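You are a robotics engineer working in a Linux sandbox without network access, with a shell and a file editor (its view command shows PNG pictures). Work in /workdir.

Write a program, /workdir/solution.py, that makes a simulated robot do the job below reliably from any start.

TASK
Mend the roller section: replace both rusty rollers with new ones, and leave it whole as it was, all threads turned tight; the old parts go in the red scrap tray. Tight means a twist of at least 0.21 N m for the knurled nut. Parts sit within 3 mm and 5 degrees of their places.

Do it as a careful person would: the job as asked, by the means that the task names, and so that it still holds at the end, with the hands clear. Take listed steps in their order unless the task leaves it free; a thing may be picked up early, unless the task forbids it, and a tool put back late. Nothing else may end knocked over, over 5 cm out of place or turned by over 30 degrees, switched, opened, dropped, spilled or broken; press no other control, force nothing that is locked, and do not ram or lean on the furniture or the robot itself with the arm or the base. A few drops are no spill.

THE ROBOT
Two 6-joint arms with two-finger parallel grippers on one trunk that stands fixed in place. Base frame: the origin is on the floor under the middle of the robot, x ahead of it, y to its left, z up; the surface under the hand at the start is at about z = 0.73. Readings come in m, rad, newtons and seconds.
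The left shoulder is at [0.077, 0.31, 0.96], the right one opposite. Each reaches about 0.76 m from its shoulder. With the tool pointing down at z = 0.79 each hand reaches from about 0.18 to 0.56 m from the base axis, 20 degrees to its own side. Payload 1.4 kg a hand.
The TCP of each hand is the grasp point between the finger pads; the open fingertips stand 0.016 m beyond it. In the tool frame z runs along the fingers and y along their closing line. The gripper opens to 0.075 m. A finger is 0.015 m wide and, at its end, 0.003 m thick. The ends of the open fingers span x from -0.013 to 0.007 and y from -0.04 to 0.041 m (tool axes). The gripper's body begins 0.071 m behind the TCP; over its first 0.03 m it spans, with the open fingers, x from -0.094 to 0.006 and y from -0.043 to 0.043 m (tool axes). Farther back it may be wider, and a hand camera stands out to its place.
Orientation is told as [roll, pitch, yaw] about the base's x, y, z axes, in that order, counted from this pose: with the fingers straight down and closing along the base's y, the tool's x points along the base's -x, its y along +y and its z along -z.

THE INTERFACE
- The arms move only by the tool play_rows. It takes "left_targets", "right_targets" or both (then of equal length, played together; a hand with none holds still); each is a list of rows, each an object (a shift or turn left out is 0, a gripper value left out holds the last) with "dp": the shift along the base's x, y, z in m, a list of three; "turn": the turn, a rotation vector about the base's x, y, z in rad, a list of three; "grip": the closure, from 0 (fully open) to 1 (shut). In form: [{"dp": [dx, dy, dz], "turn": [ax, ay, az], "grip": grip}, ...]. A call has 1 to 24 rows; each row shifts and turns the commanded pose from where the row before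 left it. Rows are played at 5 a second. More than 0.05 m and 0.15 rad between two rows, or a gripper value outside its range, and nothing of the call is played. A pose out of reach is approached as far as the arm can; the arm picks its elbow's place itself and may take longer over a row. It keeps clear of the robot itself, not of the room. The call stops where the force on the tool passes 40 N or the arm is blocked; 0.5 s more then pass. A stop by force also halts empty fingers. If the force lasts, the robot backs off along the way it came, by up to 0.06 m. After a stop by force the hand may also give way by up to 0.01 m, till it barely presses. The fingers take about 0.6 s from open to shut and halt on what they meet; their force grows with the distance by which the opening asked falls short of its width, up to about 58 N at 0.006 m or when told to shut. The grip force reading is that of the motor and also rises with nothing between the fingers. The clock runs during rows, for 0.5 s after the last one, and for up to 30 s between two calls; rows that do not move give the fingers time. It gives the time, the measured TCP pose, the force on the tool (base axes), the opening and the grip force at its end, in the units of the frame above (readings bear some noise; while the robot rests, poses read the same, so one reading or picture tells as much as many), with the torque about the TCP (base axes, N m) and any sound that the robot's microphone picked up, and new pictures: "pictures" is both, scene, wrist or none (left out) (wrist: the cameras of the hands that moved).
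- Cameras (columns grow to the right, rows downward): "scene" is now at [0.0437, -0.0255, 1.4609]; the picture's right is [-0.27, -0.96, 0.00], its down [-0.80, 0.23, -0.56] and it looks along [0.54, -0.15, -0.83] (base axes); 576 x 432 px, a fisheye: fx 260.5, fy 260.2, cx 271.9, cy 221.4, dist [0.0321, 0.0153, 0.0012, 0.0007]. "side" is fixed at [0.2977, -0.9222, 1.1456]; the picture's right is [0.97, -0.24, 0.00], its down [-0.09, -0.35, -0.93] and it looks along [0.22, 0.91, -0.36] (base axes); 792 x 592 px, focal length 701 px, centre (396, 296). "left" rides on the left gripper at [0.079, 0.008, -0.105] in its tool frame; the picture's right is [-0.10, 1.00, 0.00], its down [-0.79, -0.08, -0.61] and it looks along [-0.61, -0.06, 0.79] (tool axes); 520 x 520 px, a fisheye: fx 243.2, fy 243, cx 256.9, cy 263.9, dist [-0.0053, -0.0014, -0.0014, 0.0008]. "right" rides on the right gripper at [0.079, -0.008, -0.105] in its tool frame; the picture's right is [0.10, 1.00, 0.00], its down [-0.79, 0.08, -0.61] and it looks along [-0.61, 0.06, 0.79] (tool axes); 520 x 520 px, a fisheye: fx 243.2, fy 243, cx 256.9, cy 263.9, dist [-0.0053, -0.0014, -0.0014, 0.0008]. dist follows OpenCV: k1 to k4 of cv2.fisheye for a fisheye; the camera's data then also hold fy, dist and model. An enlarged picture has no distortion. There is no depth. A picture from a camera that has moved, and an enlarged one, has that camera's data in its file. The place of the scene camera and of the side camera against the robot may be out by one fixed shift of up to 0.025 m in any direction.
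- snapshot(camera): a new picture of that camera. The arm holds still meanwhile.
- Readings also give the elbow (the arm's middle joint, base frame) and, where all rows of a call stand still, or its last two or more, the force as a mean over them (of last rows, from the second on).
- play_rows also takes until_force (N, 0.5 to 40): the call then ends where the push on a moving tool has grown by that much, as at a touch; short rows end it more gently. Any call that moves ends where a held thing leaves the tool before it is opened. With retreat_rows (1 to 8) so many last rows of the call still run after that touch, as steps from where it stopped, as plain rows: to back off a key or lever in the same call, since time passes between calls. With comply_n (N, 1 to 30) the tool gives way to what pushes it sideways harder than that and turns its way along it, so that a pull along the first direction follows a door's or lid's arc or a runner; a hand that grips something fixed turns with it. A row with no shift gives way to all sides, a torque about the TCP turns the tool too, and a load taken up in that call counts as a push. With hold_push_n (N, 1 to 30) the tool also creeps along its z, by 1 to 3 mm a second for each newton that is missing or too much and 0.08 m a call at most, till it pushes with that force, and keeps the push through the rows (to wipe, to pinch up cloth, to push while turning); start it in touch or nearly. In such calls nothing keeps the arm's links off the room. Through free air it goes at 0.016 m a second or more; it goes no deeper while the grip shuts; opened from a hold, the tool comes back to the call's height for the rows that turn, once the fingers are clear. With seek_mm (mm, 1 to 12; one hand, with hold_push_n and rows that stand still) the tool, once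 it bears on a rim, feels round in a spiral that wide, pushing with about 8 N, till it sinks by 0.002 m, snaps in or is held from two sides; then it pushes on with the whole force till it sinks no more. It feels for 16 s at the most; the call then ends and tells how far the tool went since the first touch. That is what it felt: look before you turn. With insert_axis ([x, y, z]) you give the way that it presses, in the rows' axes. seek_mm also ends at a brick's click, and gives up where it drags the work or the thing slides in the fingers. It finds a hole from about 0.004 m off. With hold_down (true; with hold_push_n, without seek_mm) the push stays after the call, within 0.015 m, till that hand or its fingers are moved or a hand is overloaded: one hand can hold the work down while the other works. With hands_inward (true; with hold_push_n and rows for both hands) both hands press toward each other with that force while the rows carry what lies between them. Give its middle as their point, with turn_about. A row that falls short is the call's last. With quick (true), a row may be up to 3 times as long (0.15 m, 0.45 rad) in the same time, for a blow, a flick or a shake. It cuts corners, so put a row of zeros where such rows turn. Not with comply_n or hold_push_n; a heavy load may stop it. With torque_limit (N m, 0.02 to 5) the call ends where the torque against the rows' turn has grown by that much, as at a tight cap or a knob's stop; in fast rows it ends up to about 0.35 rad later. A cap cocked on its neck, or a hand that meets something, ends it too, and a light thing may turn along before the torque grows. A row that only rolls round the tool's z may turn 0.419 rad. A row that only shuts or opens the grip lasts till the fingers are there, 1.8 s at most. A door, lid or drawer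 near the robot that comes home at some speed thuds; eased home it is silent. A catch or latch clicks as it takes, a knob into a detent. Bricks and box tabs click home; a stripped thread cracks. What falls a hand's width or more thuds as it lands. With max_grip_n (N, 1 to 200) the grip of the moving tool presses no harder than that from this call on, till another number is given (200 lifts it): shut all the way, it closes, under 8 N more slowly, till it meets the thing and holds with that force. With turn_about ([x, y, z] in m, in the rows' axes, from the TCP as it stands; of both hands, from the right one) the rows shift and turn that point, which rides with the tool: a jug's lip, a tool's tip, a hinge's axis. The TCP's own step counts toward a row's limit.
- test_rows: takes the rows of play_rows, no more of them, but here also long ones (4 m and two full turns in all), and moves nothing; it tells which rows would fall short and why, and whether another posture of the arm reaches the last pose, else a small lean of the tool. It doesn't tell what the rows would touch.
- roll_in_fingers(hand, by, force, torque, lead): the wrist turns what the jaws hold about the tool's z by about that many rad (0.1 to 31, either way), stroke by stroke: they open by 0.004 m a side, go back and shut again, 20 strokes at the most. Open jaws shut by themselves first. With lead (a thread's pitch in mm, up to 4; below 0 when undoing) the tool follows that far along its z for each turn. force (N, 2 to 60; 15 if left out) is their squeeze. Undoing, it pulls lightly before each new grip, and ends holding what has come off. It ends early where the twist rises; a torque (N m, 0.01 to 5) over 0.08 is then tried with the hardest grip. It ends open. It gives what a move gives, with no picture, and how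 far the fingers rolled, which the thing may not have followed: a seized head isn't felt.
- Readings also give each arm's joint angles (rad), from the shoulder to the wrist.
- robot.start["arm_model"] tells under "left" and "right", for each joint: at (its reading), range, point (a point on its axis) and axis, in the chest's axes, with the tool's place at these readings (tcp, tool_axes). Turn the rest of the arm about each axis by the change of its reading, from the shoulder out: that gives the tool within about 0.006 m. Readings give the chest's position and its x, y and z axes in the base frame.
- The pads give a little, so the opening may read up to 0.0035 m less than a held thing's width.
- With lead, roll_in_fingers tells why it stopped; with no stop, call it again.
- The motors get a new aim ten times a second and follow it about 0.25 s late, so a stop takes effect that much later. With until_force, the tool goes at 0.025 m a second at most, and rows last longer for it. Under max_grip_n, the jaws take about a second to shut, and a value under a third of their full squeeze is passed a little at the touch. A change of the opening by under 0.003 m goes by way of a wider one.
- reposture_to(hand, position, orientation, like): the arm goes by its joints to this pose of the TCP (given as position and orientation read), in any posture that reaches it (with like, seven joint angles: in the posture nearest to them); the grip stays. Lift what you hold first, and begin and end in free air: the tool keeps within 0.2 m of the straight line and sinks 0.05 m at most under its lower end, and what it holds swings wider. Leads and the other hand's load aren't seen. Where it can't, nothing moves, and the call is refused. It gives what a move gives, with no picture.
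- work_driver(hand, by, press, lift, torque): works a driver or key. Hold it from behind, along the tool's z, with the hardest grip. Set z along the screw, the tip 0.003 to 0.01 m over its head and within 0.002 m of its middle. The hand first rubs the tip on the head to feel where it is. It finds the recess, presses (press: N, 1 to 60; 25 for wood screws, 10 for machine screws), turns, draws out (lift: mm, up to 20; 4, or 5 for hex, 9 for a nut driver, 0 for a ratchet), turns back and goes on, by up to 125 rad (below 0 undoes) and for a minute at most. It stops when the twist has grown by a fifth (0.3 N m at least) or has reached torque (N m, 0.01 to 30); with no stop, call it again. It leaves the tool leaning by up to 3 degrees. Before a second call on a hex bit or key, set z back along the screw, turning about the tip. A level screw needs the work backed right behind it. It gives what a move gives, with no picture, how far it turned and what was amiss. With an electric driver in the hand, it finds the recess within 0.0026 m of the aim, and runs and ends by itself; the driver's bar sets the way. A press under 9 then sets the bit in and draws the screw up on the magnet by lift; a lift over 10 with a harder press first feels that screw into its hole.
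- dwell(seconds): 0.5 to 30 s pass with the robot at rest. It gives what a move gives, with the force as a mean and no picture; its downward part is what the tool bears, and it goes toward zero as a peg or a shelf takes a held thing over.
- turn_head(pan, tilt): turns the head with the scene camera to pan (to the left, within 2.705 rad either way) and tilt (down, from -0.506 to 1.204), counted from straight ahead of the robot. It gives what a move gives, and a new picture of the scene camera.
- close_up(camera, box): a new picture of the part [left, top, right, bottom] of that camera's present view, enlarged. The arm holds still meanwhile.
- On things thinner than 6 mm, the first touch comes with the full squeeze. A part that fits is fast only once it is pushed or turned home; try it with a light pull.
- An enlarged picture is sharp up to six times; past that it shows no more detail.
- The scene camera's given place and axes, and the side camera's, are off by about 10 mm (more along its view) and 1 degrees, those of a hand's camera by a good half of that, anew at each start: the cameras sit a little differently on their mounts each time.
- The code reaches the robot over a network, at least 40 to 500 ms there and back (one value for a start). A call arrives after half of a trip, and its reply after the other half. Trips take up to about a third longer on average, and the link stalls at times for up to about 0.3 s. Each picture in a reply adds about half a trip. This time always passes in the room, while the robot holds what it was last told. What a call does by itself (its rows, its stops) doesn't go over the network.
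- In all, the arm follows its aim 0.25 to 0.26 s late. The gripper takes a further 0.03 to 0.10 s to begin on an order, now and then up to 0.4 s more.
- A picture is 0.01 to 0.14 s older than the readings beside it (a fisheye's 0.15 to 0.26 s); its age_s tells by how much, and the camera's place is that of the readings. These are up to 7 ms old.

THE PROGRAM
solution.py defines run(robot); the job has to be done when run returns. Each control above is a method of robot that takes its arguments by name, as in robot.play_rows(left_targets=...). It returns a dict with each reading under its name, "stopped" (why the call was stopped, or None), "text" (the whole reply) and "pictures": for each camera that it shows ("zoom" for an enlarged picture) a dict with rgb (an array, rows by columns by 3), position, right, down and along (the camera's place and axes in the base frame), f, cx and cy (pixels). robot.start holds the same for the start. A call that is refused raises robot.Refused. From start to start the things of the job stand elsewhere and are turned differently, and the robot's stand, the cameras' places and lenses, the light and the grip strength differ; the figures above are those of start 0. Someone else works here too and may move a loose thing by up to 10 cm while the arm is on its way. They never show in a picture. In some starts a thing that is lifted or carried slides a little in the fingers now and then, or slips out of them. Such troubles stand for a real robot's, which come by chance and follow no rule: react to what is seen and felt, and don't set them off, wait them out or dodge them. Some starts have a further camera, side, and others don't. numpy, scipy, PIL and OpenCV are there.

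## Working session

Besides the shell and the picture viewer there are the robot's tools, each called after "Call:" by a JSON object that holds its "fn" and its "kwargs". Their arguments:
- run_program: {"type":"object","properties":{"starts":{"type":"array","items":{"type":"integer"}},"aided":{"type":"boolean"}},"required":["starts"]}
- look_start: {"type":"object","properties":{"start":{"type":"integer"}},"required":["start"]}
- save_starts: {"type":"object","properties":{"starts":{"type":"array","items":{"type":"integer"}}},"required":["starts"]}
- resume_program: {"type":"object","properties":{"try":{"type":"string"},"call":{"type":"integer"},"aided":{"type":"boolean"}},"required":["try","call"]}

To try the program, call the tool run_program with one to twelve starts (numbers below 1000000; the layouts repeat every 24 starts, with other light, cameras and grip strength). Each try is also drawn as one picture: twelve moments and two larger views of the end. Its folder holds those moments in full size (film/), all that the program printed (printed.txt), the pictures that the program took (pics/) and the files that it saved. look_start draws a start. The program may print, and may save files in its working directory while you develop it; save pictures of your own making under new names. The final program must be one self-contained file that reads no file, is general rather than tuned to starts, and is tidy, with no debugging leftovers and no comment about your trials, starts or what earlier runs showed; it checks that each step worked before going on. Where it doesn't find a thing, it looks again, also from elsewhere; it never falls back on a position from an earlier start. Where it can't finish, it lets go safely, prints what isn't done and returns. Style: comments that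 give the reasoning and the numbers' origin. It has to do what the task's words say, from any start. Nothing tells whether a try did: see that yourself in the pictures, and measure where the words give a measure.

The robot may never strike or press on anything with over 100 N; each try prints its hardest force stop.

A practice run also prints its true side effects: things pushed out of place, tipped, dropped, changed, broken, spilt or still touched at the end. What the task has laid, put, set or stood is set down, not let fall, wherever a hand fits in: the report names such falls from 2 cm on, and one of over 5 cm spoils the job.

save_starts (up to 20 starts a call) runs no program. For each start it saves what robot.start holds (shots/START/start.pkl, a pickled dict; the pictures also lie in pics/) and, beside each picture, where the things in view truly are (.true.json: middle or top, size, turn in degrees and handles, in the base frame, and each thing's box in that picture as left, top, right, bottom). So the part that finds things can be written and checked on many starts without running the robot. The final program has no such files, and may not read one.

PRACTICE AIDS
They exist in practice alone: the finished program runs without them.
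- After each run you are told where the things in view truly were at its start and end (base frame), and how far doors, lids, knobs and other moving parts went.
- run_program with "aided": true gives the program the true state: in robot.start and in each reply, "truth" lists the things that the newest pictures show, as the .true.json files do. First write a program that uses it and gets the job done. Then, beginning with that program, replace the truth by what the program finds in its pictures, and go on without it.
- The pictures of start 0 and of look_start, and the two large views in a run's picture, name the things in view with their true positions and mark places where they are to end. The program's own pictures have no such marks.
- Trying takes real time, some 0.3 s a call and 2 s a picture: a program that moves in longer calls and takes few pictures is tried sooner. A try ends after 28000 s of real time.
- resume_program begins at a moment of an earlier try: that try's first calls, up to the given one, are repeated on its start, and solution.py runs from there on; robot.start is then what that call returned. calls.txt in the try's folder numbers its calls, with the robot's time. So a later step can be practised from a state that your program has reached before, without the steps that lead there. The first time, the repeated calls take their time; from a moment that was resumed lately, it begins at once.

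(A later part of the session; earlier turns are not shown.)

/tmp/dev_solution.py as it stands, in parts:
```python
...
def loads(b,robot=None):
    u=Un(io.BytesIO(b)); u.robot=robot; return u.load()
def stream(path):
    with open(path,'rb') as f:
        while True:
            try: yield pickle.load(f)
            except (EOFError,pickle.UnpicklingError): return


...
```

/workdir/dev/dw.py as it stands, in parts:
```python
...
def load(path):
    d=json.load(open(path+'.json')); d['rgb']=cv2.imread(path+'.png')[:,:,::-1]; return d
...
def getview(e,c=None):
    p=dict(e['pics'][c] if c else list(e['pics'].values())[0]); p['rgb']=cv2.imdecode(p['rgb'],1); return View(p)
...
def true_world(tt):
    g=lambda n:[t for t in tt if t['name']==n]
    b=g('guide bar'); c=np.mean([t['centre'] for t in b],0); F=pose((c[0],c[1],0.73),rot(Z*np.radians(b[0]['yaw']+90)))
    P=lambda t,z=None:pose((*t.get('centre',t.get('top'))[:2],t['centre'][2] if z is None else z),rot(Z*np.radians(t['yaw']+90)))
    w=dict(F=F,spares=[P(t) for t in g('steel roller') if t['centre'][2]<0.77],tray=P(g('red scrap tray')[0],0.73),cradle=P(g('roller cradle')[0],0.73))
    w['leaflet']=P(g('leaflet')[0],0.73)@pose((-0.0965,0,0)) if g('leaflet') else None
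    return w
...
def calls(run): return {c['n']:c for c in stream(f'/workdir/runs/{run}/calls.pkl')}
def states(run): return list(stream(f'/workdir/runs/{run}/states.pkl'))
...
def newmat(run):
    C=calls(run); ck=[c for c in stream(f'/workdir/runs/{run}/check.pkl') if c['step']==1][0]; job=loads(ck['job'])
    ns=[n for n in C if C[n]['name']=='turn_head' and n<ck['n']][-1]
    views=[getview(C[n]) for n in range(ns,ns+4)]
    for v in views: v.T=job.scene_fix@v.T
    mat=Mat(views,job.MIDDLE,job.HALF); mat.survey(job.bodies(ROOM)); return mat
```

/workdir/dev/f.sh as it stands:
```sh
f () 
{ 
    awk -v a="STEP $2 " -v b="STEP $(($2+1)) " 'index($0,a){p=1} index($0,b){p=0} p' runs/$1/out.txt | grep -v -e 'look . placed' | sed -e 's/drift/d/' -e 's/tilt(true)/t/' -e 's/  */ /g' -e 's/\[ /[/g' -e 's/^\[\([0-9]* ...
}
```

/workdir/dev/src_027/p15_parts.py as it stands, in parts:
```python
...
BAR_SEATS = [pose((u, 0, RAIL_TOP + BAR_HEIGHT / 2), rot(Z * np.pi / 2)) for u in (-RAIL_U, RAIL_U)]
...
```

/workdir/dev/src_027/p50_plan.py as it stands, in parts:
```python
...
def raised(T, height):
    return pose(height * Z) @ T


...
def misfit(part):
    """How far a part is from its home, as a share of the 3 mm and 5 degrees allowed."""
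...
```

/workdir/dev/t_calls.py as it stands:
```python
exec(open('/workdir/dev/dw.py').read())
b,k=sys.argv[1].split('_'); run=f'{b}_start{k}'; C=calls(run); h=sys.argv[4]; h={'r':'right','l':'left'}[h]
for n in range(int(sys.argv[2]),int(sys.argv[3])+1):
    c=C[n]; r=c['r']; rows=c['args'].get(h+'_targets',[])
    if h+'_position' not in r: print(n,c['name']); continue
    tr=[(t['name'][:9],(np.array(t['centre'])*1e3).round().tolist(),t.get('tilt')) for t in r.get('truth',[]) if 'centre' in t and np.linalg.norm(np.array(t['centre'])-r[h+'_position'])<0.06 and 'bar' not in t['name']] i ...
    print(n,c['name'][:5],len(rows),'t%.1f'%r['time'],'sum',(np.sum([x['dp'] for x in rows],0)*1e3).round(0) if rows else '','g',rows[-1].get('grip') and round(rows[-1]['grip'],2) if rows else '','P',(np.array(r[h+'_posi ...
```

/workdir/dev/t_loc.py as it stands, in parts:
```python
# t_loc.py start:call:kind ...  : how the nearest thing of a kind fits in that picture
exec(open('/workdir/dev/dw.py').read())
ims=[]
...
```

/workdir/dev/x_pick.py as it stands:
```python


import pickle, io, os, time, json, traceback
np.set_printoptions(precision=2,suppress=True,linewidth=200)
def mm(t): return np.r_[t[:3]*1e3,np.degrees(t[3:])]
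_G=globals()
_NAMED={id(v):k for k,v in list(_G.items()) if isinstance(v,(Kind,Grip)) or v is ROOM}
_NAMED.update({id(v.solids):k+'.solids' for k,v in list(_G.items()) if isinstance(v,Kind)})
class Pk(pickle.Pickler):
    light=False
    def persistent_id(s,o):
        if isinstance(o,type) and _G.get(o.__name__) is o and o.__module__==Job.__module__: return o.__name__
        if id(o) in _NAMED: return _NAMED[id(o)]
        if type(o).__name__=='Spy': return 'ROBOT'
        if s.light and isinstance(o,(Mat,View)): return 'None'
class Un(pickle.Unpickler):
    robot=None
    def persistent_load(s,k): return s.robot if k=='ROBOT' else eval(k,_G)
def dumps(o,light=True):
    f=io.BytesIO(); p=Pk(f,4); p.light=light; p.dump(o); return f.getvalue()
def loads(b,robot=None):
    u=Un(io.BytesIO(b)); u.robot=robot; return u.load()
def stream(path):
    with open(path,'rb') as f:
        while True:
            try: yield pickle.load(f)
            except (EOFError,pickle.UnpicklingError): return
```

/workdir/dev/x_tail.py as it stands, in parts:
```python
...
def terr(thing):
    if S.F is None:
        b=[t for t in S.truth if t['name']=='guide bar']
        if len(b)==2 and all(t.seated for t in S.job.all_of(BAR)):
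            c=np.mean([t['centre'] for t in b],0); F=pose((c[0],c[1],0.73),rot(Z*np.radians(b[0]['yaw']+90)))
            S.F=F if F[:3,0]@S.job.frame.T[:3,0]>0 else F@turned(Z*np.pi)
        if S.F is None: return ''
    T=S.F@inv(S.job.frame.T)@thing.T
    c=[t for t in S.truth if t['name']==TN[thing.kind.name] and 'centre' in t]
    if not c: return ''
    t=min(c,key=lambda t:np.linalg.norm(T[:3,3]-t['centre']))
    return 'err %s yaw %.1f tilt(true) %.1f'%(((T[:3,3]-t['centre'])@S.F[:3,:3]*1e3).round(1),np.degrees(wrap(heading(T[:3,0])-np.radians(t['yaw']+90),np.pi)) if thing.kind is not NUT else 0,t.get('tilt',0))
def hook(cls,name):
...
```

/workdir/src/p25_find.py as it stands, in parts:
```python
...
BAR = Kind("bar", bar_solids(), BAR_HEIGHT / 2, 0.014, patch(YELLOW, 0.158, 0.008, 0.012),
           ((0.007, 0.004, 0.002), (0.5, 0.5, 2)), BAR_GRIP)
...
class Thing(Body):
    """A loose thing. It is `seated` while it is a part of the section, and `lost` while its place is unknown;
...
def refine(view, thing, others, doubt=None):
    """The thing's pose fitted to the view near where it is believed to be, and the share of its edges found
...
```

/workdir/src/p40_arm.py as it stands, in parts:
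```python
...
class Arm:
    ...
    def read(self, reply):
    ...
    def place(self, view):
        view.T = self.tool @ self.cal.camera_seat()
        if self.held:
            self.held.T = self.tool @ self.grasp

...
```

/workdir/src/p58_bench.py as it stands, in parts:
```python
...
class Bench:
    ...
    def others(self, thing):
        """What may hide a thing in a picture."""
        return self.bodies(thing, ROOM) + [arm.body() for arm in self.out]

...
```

```bash
cd /workdir; . dev/f.sh; W=150; f 028_start70 9 | head -14; f 028_start74 9 | head -12; f 028_start78 16 | head -14; python3 dev/t_calls.py 028_70 177 181 l; python3 dev/t_calls.py 028_74 153 157 r;  python3 dev/t_calls.py 028_78 297 303 r
```

```text
171 STEP 9 park bar cpu 43
171 plan bar[l off6 p-12 t0]
175 reach True [0.2 -0.2 -1.6 0.1 0.1 0.1]
179 grasp bar w 15.7 [-92.5 0.2 100.5 89.7 0.3] slid [-0.5 0.4 -0.3 0.6 0.1 0.3] err [0.5 0.2 -0.5] yaw 89.7 t 0.0
180 ! stopped in row 9 (left hand): the held thing left the tool; the commanded pose is now the measured one [('stopped in row 9 (left hand)', 'the he
180 SETBACK stopped in row 9 (left hand): the held thing left the tool; the commanded pose is now the 
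180 lower failed [-125.2 13.7 123.9 -89.2 -2.4] F [-3.2, 2.0, 1.1]
185 SEARCH bar
190 found [-130.1 16.7 10.1 88.6 0.1] err [0.9 12.7 2.1] yaw 89.6 t 90.0
148 STEP 9 park bar cpu 45
148 plan bar[r off-3 p-0 t0]
151 reach True [-0.4 -1.2 -1.1 -0.2 -0.1 -0.1]
155 grasp bar w 15.5 [-92.2 1.2 102.2 90. -0.1] slid [-0.2 0.1 -0.2 0.1 0.2 0.1] err [-0.2 0.2 -0.8] yaw 90.0 t 0.0
156 ! stopped in row 13 (right hand): the held thing left the tool; the commanded pose is now the measured one [('stopped in row 13 (right hand)', 'th
156 SETBACK stopped in row 13 (right hand): the held thing left the tool; the commanded pose is now th
156 lower failed [-151.9 26.8 64.4 89.3 0.1] F [0.2, -1.0, -0.7]
161 SEARCH bar
165 found [-145.2 32.1 9. 87. 0.1] err [-0.2 0.1 -0. ] yaw -90.0 t 0.0
293 STEP 16 seat bar cpu 91
293 plan bar[r off-3 p0 t0]
296 locate bar 98 [-166.5 62.9 7.9 -90. 0. ] moved [0.3 -0. -1.1 0. 0. -0.1] err [0.5 -0.1 -1.1] yaw -90.0 t 0.0
297 reach True [-1. -0. 0.4 -0. 0.1 -0.2]
301 grasp bar w 15.6 [-166.2 63.5 50.7 90. -0.4] slid [-0.3 0.8 -0.9 -0.1 0.3 -0. ] err [-0.2 -0.5 -0.3] yaw 90.0 t 0.0
302 ! stopped in row 12 (right hand): the held thing left the tool; the commanded pose is now the measured one [('stopped in row 12 (right hand)', 'th
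302 SETBACK stopped in row 12 (right hand): the held thing left the tool; the commanded pose is now th
302 lower failed [-90.6 5.7 116.3 90. -0.3] F [-1.0, -1.2, 0.0]
306 SEARCH bar
308 found [-117. 25.6 9. -89.9 -0. ] err [-0. -0.4 0. ] yaw -89.9 t 0.0
308 SETBACK no way was found to move the bar
310 SETBACK no way was found to move the bar
311 SETBACK no way was found to move the bar
312 SETBACK no way was found to move the bar
177 play_ 11 t638.4 sum [ 5. -4. 70.] g None P [405.2 -34.4 845.4] w15.7 G 54.2 F [0.7, -0.9, -4.5]   
178 dwell 0 t639.8 sum  g  P [405.4 -34.4 845.7] w15.7 G 54.2 F [0.1, -0.8, -4.1]   
179 snapshot
180 play_ 22 t644.3 sum [-55.  29. -87.] g None P [370.7 -20.4 866.1] w0.1 G 42.0 F [-3.2, 2.0, 1.1] stopped in row 9 (left hand): the held t  
181 dwell 0 t645.8 sum  g  P [370.  -19.2 867.7] w0.1 G 42.0 F [-3.2, 1.9, -0.4]   
153 play_ 11 t511.6 sum [ 6.  4. 64.] g None P [355.6 -45.1 849.4] w15.5 G 59.1 F [0.1, -0.4, -4.0]   
154 dwell 0 t512.7 sum  g  P [355.8 -45.  849.6] w15.5 G 58.9 F [-0.2, 0.2, -5.0]   
155 snapshot
156 play_ 17 t517.0 sum [-69.  13. -79.] g None P [296.  -18.8 811.5] w0.0 G 45.7 F [0.2, -1.0, -0.7] stopped in row 13 (right hand): the held  
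157 dwell 0 t518.1 sum  g  P [296.  -18.8 811.6] w0.0 G 45.1 F [-0.2, -1.2, -0.7]   
297 play_ 11 t820.9 sum [ -4.   2. -49.] g None P [272.  -16.4 755.2] w35.6 G 0.0 F [0.4, -1.0, 1.3]   
298 play_ 3 t822.2 sum [ 4.  6. 11.] g 1.0 P [273.5 -16.9 755.6] w15.6 G 51.3 F [0.6, -0.5, 1.0]   
299 play_ 12 t825.2 sum [ 6.  6. 59.] g None P [273.6 -16.8 798.8] w15.6 G 50.8 F [-0.9, -0.5, -4.8]   
300 dwell 0 t826.4 sum  g  P [273.7 -16.7 799. ] w15.6 G 50.9 F [-1.0, 0.0, -4.6]   
301 snapshot
302 play_ 18 t829.9 sum [ 71. -76.  26.] g None P [352.1 -78.2 864.2] w0.0 G 38.9 F [-1.0, -1.2, 0.0] stopped in row 12 (right hand): the held  
303 dwell 0 t831.1 sum  g  P [352.2 -78.1 864.3] w0.0 G 39.1 F [-1.7, -1.5, -1.0]   
```

```bash
cd /workdir; for k in 28 52 76; do echo == $k; awk '/STEP 9/{p=1} /STEP 8/{if(p)print "   -- dabs",d; p=0; d=0} p&&/dab/{d++} p&&!/dab|look|stopped in row.*\[\(|reach|STEP/' runs/028_start$k/out.txt | sed -e 's/tilt(true)/t/' -e 's/  */ /g' -e 's/\[ /[/g' -e 's/^\[\([0-9]*\) [0-9]*\]/\1/' -e 's/slid.*err/err/; s/moved.*err/err/' | cut -c1-105 | head -42; done; grep -h "grasp bar" runs/028_start70/out.txt | grep -o "w [0-9.]*.*t.*) .*" | awk '{print $2,$NF}' | sort | uniq -c | tr '\n' ';'
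```

```text
== 28
192 grasp bar 48/51 w 15.4 [92. 0.5 101. -89.7 1.3] err [-2. -0.5 6. ] yaw -86.7 t 20.0
288 SETBACK the bar did not find its seat
288 lower failed [90. 4.4 93.5 89.9 0.9] F [-1.1, -0.3, 8.4]
294 grasp bar 43/34 w 15.5 [97.4 -9.1 94.5 85.4 -12.9] err [0.4 -8.1 -2.5] yaw 89.4 t 20.0
305 JIGGLE from [89. 3.7 82.3 -89.4 2.2]
312 [-0.0, 2.0] [-2.0, 2.0] [6.0, 10.0] [-4.0, 3.0] [-2.0, 4.0] [-5.0, 4.0]
312 lower True [83.3 -1.1 69.3 89.9 -0. ] F [6.3, -0.8, 0.5]
315 locate bar 85/24/51 [80.2 5.6 72.5 -83.4 -0.1] err [0.2 -0.4 -0.5] yaw 89.6 t 0.0
315 plan bar[r off-76 p12 t-17]
317 locate bar 91/44/48 [79.9 5.6 73.2 -83.4 -0.1] err [-0.1 -0.4 0.2] yaw 89.6 t 0.0
325 grasp bar w 15.6 [76. 3.2 106.5 -82.5 0.8] err [1. 0.2 -0.5] yaw 89.5 t 15.0
327 grasp bar w 15.6 [85.6 -6.1 87.9 89.9 -1. ] err [1.6 -1.1 -0.1] yaw 89.9 t 17.0
334 JIGGLE from [91.8 -2. 75.6 -89.8 0. ]
341 [0.0, 2.0] [-5.0, -0.0] [5.0, 4.0] [-5.0, -0.0] [5.0, 4.0] [0.0, 0.0]
341 lower True [90.6 -0.9 65.6 -90. 0. ] F [5.5, 1.8, -0.7]
344 locate bar 93/88/87 [92.2 -1.5 65.1 -89.9 0.1] err [-0.8 -1.5 6.1] yaw -89.9 t 0.0
344 plan bar[r off-10 p32 t-18]
346 locate bar 80/85/70 [93.3 0. 58.5 -90. -0.1] err [0.3 0. -0.5] yaw -90.0 t 0.0
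 -- dabs 27
364 SETBACK stopped in row 8 (right hand): the held thing left the tool; the commanded pose is now the
364 lower failed [100.7 5.6 124. -89.7 1.1] F [1.2, 1.2, -0.3]
368 SEARCH bar
380 found [105.7 2.6 40.4 88.9 -1.8] err [-32.3 -0.4 32.4] yaw 87.9 t 90.0
380 SETBACK no way was found to move the bar
380 SETBACK no way was found to move the bar
380 SETBACK no way was found to move the bar
380 SETBACK no way was found to move the bar
380 SETBACK no way was found to move the bar
380 SETBACK no way was found to move the bar
380 SETBACK no way was found to move the bar
380 GIVEUP finding the parts no way was found to move the bar
== 52
162 grasp bar 67/58 w 15.4 [93.4 0.3 105.8 -90. -0. ] err [2.4 -4.7 -0.2] yaw -90.0 t 5.0
209 JIGGLE from [90.2 -1.8 72. 89.8 1.2]
216 [1.0, 1.0] [-6.0, 0.0] [6.0, -8.0] [9.0, 5.0] [7.0, -6.0] [12.0, 9.0]
216 lower True [102.4 -4. 75.3 89.9 0.2] F [-1.5, 0.2, -3.5]
219 locate bar 43/72/81 [90.9 -3.5 64.9 89.9 0.1] err [-2.1 -3.5 5.9] yaw 89.9 t 0.0
219 plan bar[r off-10 p32 t-17]
221 locate bar 85/79/60 [92.1 -0.7 61.8 -89.9 0.3] err [-0.9 -0.7 2.8] yaw -89.9 t 0.0
225 SETBACK stopped in row 11 (right hand): the held thing left the tool; the commanded pose is now th
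230 SEARCH bar
232 found [93.3 0. 58.4 89.9 -0.1] err [0.3 0. -0.6] yaw 89.9 t 0.0
 -- dabs 11
249 grasp bar 79/79 w 15.7 [92.7 -0.2 103.1 -90. 0. ] err [0.7 -3.2 0.1] yaw -90.0 t 10.0
265 JIGGLE from [90.9 -1.4 75.2 89.8 1.7]
272 [4.0, 5.0] [-5.0, 3.0] [9.0, 1.0] [-4.0, 2.0] [5.0, 0.0] [3.0, 6.0]
272 lower True [94. -1.8 71.6 89.9 -0. ] F [8.8, -0.7, -0.8]
275 locate bar 39/65/47/38/22/55/36/33/0/40/39/25/49/22/0/0/0/58/57/50/53/44/42/73/67/43/44/67/65/54/60/6
 -- dabs 3
297 grasp bar 78/77 w 15.5 [92.8 0.8 104.6 90. -0.2] err [0.8 -3.2 -0.4] yaw 90.0 t 14.0
308 JIGGLE from [89.4 -1.3 76.7 89.5 1.7]
315 [0.0, -4.0] [-1.0, -3.0] [9.0, 3.0] [-2.0, 3.0] [7.0, 2.0] [2.0, 3.0]
315 lower True [91.5 -2.4 68.5 89.8 0.1] F [6.6, 0.6, -0.8]
318 locate bar 80/71/75 [90.8 -4.2 65.6 -89.7 0.2] err [-2.2 -4.2 6.6] yaw -89.7 t 0.0
318 plan bar[r off-16 p44 t-17]
320 locate bar 83/74/74 [91.6 -2.9 63.2 -89.7 0.3] err [-1.4 -2.9 4.2] yaw -89.7 t 0.0
330 SETBACK the bar sticks
 -- dabs 2
376 grasp bar 73/73 w 15.3 [94. -0.8 103.9 89.9 0. ] err [-0. -2.8 -0.1] yaw 89.9 t 14.0
391 JIGGLE from [89.6 -0.3 77.9 -89.9 2.1]
398 [2.0, 1.0] [-2.0, 1.0] [7.0, 5.0] [-2.0, 2.0] [13.0, 10.0] [2.0, 2.0]
398 lower True [91.5 -1.6 67.3 90. -0. ] F [7.8, -1.1, -0.6]
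401 locate bar 82/76/74 [90.4 -3.4 64.2 -89.9 0.1] err [-2.6 -3.4 5.2] yaw -89.9 t 0.0
401 plan bar[r off-80 p24 t-17]
403 locate bar 76/95/59 [93.2 -0.5 59.1 -89.9 -0. ] err [0.2 -0.5 0.1] yaw -89.9 t 0.0
 -- dabs 3
420 grasp bar 39/52 w 16.0 [88.4 0.2 98.4 -89.9 -0.2] err [1.4 -3.8 0.4] yaw -89.9 t 11.0
451 JIGGLE from [89.8 -1.8 76.1 89.9 2.1]
458 [4.0, 3.0] [-4.0, 1.0] [9.0, 7.0] [-4.0, 1.0] [11.0, 7.0] [1.0, 3.0]
458 lower True [90.1 -3.2 68.6 89.8 -0. ] F [9.4, -0.1, -0.6]
461 locate bar 66/68/65/62/32/11/46/45/47/47/36/28/96/56/70/44/56/58/18/22/17/51/45/21/27/55/49/48/49/73/
 -- dabs 7
== 76
161 grasp bar w 15.4 [93.4 -1. 103.9 89.8 -0. ] err [0.4 -4. -0.1] yaw 89.8 t 10.0
193 JIGGLE from [90.7 -2.3 76.4 89.9 1.9]
200 [0.0, -2.0] [-5.0, 0.0] [6.0, 1.0] [-6.0, 0.0] [2.0, -1.0] [3.0, 4.0]
200 lower True [91.6 -3.1 69.9 90. 0.1] F [5.6, -0.1, -1.8]
203 locate bar 72/77/74 [93.3 -1.1 59.2 89.8 -0.1] err [0.3 -1.1 0.2] yaw 89.8 t 0.0
 -- dabs 7
227 grasp bar w 15.1 [88. -0.6 99.3 90. -0.1] err [2. -5.6 0.3] yaw 90.0 t 11.0
258 JIGGLE from [90.1 -3.8 76.5 -89.9 2.4]
265 [1.0, -0.0] [-6.0, 1.0] [11.0, 8.0] [-6.0, 1.0] [9.0, 6.0] [2.0, 3.0]
265 lower True [90.4 -4.5 68.3 89.8 -0. ] F [6.9, 0.1, -0.5]
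268 locate bar 82/67/82 [92.7 -4.9 62.9 89.9 0.1] err [-0.3 -4.9 3.9] yaw 89.9 t 0.0
 -- dabs 7
302 grasp bar w 15.7 [92.9 0.2 102.2 89.9 -0. ] err [0.9 -3.8 1.2] yaw 89.9 t 14.0
321 JIGGLE from [89.9 -2.2 78.9 -89.7 1.9]
328 [2.0, 1.0] [-4.0, 0.0] [7.0, 1.0] [-4.0, 1.0] [7.0, 1.0] [1.0, 1.0]
328 lower True [89.9 -4.3 66.3 89.9 0. ] F [8.7, 0.1, -1.1]
331 locate bar 80/78/74 [90.4 -4.6 64.8 90. 0.1] err [-2.6 -4.6 5.8] yaw 90.0 t 0.0
331 plan bar[r off-16 p44 t-17]
333 locate bar 69/72/55 [92.8 -1.7 59.2 89.8 0. ] err [-0.2 -1.7 0.2] yaw 89.8 t 0.0
 -- dabs 4
349 grasp bar w 15.8 [92.3 -0.2 104. 90. -0.2] err [0.3 -4.2 1. ] yaw 90.0 t 14.0
368 JIGGLE from [89.3 -1.8 78.2 89.9 2.4]
375 [1.0, -4.0] [-1.0, 1.0] [11.0, 9.0] [-3.0, 1.0] [11.0, 8.0] [1.0, 1.0]
375 lower True [90.2 -2.9 66.2 -89.9 0.1] F [8.5, 0.9, -1.1]
378 locate bar 79/69/49 [92.6 -4.3 62.2 90. 0.1] err [-0.4 -4.3 3.2] yaw 90.0 t 0.0
 -- dabs 4
      2 15.6 4.0;      1 15.7 0.0;      1 15.8 1.0;      1 15.8 5.0;      1 16.0 2.0;      1 16.0 4.0;      1 17.7 82.0;      1 17.7 90.0;      1 17.8 88.0;      2 17.8 90.0;      2 17.8 91.0;      1 17.9 90.0;      1 17.9 91.0;
```

```bash
cd /workdir; cat dev/t_loc.py; cat > dev/t_barseat.py <<'E'
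exec(open('/workdir/dev/dw.py').read())
import os
CF='/workdir/dev/barseat.pkl'
if not os.path.exists(CF):
    cases=[]
    for d in sorted(glob.glob('/workdir/runs/02[5678]_*')):
        run=os.path.basename(d); C=None
        for s in states(run):
            if s['what']!='located': continue
            try: job=loads(s['job'])
            except Exception as e: break
            C=C or calls(run); c=C[s['n']]; F=list(stream(d+'/check.pkl'))[-1]['F']
            for i in (4,5):
                b=job.things[i]
                if not b.seated and not b.lost and np.linalg.norm(b.T[:3,3]-b.home[:3,3])<0.03 and F is not None:
                    H=F@BAR_SEATS[i-4]; tr=[t for t in c['r'].get('truth',[]) if t['name']=='guide bar' and np.linalg.norm(t['centre']-H[:3,3])<0.03]
                    if tr: cases.append((run,s['n'],i,s['job'],s['arm'],{'pics':c['pics']},(tr[0]['centre'][2]-H[2,3])*1e3,tr[0].get('tilt')))
    pickle.dump(cases,open(CF,'wb'))
cases=pickle.load(open(CF,'rb')); print(len(cases))
bad=0
for run,n,i,jb,an,c,tz,tt in cases:
    job=loads(jb); arm=[a for a in job.arms if a.name==an][0]; v=getview(c); arm.place(v); b=job.things[i]; job.out=[arm]
    old=(b.T[2,3]-b.home[2,3])*1e3; om=misfit(b); o=[]
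    for h in (0,0.01):
        T,sh=refine(v,Thing(BAR,raised(b.home,h)),job.others(b),((0.0007,0.0007,0.002),(1,1,0.5))); t=Thing(BAR,T); t.home=b.home
        o.append((sh,(T[2,3]-b.home[2,3])*1e3,misfit(t)))
    best=max(o)
    if tz>1 or om>0.7 or best[2]>0.7 or best[0]<0.6: print(run[1:].replace('_start','_'),n,'true %.0f t%s'%(tz,tt),'old %.1f m%.2f'%(old,om),' '.join('[%.2f %.1f m%.2f]'%x for x in o))
E
python3 dev/t_barseat.py
```

```text
# t_loc.py start:call:kind ...  : how the nearest thing of a kind fits in that picture
exec(open('/workdir/dev/dw.py').read())
ims=[]
for a in sys.argv[2:]:
    k,n,kind=a.split(':'); run=sys.argv[1]+'_start'+k; n=int(n); kind=eval(kind)
    job,arm,v=look_at(run,n); job.mat=loads(open(f'/workdir/runs/{run}/mat.pkl','rb').read())
    t=min(job.all_of(kind),key=lambda t:np.linalg.norm(t.T[:3,3]-arm.tool[:3,3])); o=job.others(t)
    m,sh,_=fit(v,[t],o,t.T[:3,3],spread(*t.kind.doubt,t.T)); T,s2=job.sighting(v,t)
    print(a,'raw %.2f'%sh,mm(between(t.T,m@t.T)).round(0),'col %.2f'%colour_share(v,t.at(m@t.T),o),'sight %.2f'%s2,None if T is None else mm(between(t.T,T))[:3].round(0))
    im=overlay(v,[t],o,1); cv2.putText(im,a,(5,20),0,0.6,(255,255,255)); ims.append(im[:400,60:460])
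cv2.imwrite('/tmp/m.png',grid(ims,min(len(ims),3)))
133
25_24 220 true 0 t0 old 0.0 m0.20 [0.84 -0.3 m0.22] [0.93 3.7 m1.55]
25_24 279 true 0 t0 old 2.3 m0.79 [0.85 0.9 m0.24] [0.84 4.3 m1.47]
25_28 196 true 0 t0 old -1.5 m0.64 [0.56 0.7 m0.32] [0.38 6.9 m1.52]
26_24 165 true 0 t0 old 3.4 m0.89 [0.77 -0.8 m0.26] [0.45 4.0 m1.56]
26_24 241 true 0 t0 old 2.6 m0.74 [0.79 -1.0 m0.35] [0.47 5.0 m1.75]
26_46 165 true 0 t0 old 2.8 m0.74 [0.65 -1.0 m0.38] [0.49 3.6 m1.64]
26_46 201 true 0 t0 old 3.2 m0.83 [0.58 -0.9 m0.23] [0.57 3.5 m1.42]
26_46 246 true 0 t0 old 2.7 m0.80 [0.67 -0.8 m0.25] [0.53 3.9 m1.72]
26_52 120 true 0 t0 old 0.6 m0.50 [0.50 -0.6 m0.56] [0.00 3.1 m1.26]
26_52 162 true 0 t0 old 0.1 m0.38 [0.60 -0.2 m0.50] [0.38 3.7 m1.46]
26_52 216 true 0 t0 old -1.0 m0.39 [0.57 -0.9 m0.56] [0.00 2.9 m1.05]
27_50 301 true 0 t0 old 5.3 m1.15 [0.79 -0.9 m0.23] [0.59 4.8 m1.52]
27_50 303 true 0 t0 old 5.2 m1.07 [0.77 -0.9 m0.21] [0.59 4.9 m1.59]
27_50 335 true 0 t0 old 5.3 m1.11 [0.79 -0.3 m0.14] [0.68 4.9 m1.65]
27_50 337 true 0 t0 old 6.1 m1.25 [0.81 -0.6 m0.31] [0.65 5.1 m1.65]
27_50 372 true 0 t0 old 5.6 m1.15 [0.79 -0.4 m0.14] [0.68 4.8 m1.58]
27_50 393 true 0 t0 old 5.2 m1.10 [0.76 -0.4 m0.11] [0.63 4.5 m1.54]
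27_50 423 true 0 t0 old 5.0 m1.09 [0.64 -0.4 m0.13] [0.58 4.7 m1.44]
27_50 425 true 0 t0 old 5.5 m1.14 [0.69 -0.8 m0.18] [0.61 5.1 m1.50]
27_50 449 true 0 t0 old 5.7 m1.20 [0.80 -0.5 m0.22] [0.57 4.9 m1.66]
27_50 451 true 0 t0 old 5.2 m1.08 [0.82 -0.9 m0.21] [0.60 5.0 m1.65]
27_50 487 true 0 t0 old 6.0 m1.25 [0.79 -0.7 m0.23] [0.55 5.2 m1.62]
27_59 343 true 0 t0 old -0.2 m1.66 [0.90 1.4 m1.56] [0.70 9.8 m2.04]
27_59 346 true 0 t0 old 0.1 m1.59 [0.73 -1.0 m1.44] [0.00 5.6 m1.87]
27_59 365 true 0 t0 old 3.7 m0.82 [0.78 -1.0 m0.37] [0.73 3.1 m1.46]
27_69 306 true 0 t0 old 6.2 m1.32 [0.79 -0.6 m0.15] [0.71 5.1 m1.34]
28_28 127 true 0 t0 old 0.3 m0.34 [0.68 0.4 m0.39] [0.69 4.6 m1.64]
28_28 315 true 14 t0 old 13.5 m9.80 [0.00 0.3 m0.38] [0.00 12.7 m3.46]
28_28 317 true 14 t0 old 14.2 m9.88 [0.00 -0.1 m0.03] [0.00 10.2 m2.04]
28_28 344 true 0 t0 old 6.1 m1.26 [0.91 0.9 m0.38] [0.61 6.5 m1.41]
28_52 219 true 0 t0 old 5.9 m1.24 [0.79 -0.7 m0.27] [0.68 4.5 m1.74]
28_52 221 true 0 t0 old 2.8 m0.71 [0.79 -0.4 m0.18] [0.72 3.7 m1.13]
28_52 318 true 0 t0 old 6.6 m1.41 [0.76 0.1 m0.26] [0.58 3.7 m1.26]
28_52 320 true 0 t0 old 4.2 m0.98 [0.73 0.0 m0.26] [0.64 3.6 m1.31]
28_52 361 true 0 t0 old 0.1 m0.31 [0.65 -0.2 m0.30] [0.65 3.8 m1.36]
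28_52 401 true 0 t0 old 5.2 m1.10 [0.75 -0.6 m0.19] [0.64 3.3 m1.19]
28_58 267 true 0 t0 old 8.3 m1.76 [0.89 -0.0 m0.08] [0.89 7.9 m1.87]
28_70 369 true 0 t0 old 4.5 m1.20 [0.78 0.6 m0.37] [0.51 5.0 m1.66]
28_70 371 true 0 t0 old 3.3 m0.87 [0.69 0.2 m0.55] [0.44 5.0 m1.72]
28_70 415 true 0 t0 old 1.3 m0.58 [0.59 0.6 m0.47] [0.46 3.8 m1.20]
28_72 320 true 0 t0 old 1.8 m0.55 [0.79 -0.3 m0.50] [0.81 4.5 m1.71]
28_75 359 true 0 t0 old 4.3 m1.09 [0.82 0.7 m0.19] [0.57 4.5 m1.47]
28_75 361 true 0 t0 old 3.3 m0.93 [0.77 0.8 m0.32] [0.68 4.2 m1.59]
28_75 388 true 0 t0 old 3.4 m0.87 [0.65 0.4 m0.22] [0.53 4.0 m1.36]
28_76 268 true 0 t0 old 3.9 m0.81 [0.73 -0.8 m0.37] [0.43 4.9 m1.46]
28_76 331 true 0 t0 old 5.8 m1.19 [0.64 -0.6 m0.13] [0.00 4.0 m1.26]
28_76 378 true 0 t0 old 3.2 m0.72 [0.67 -0.2 m0.41] [0.00 4.3 m1.41]
```

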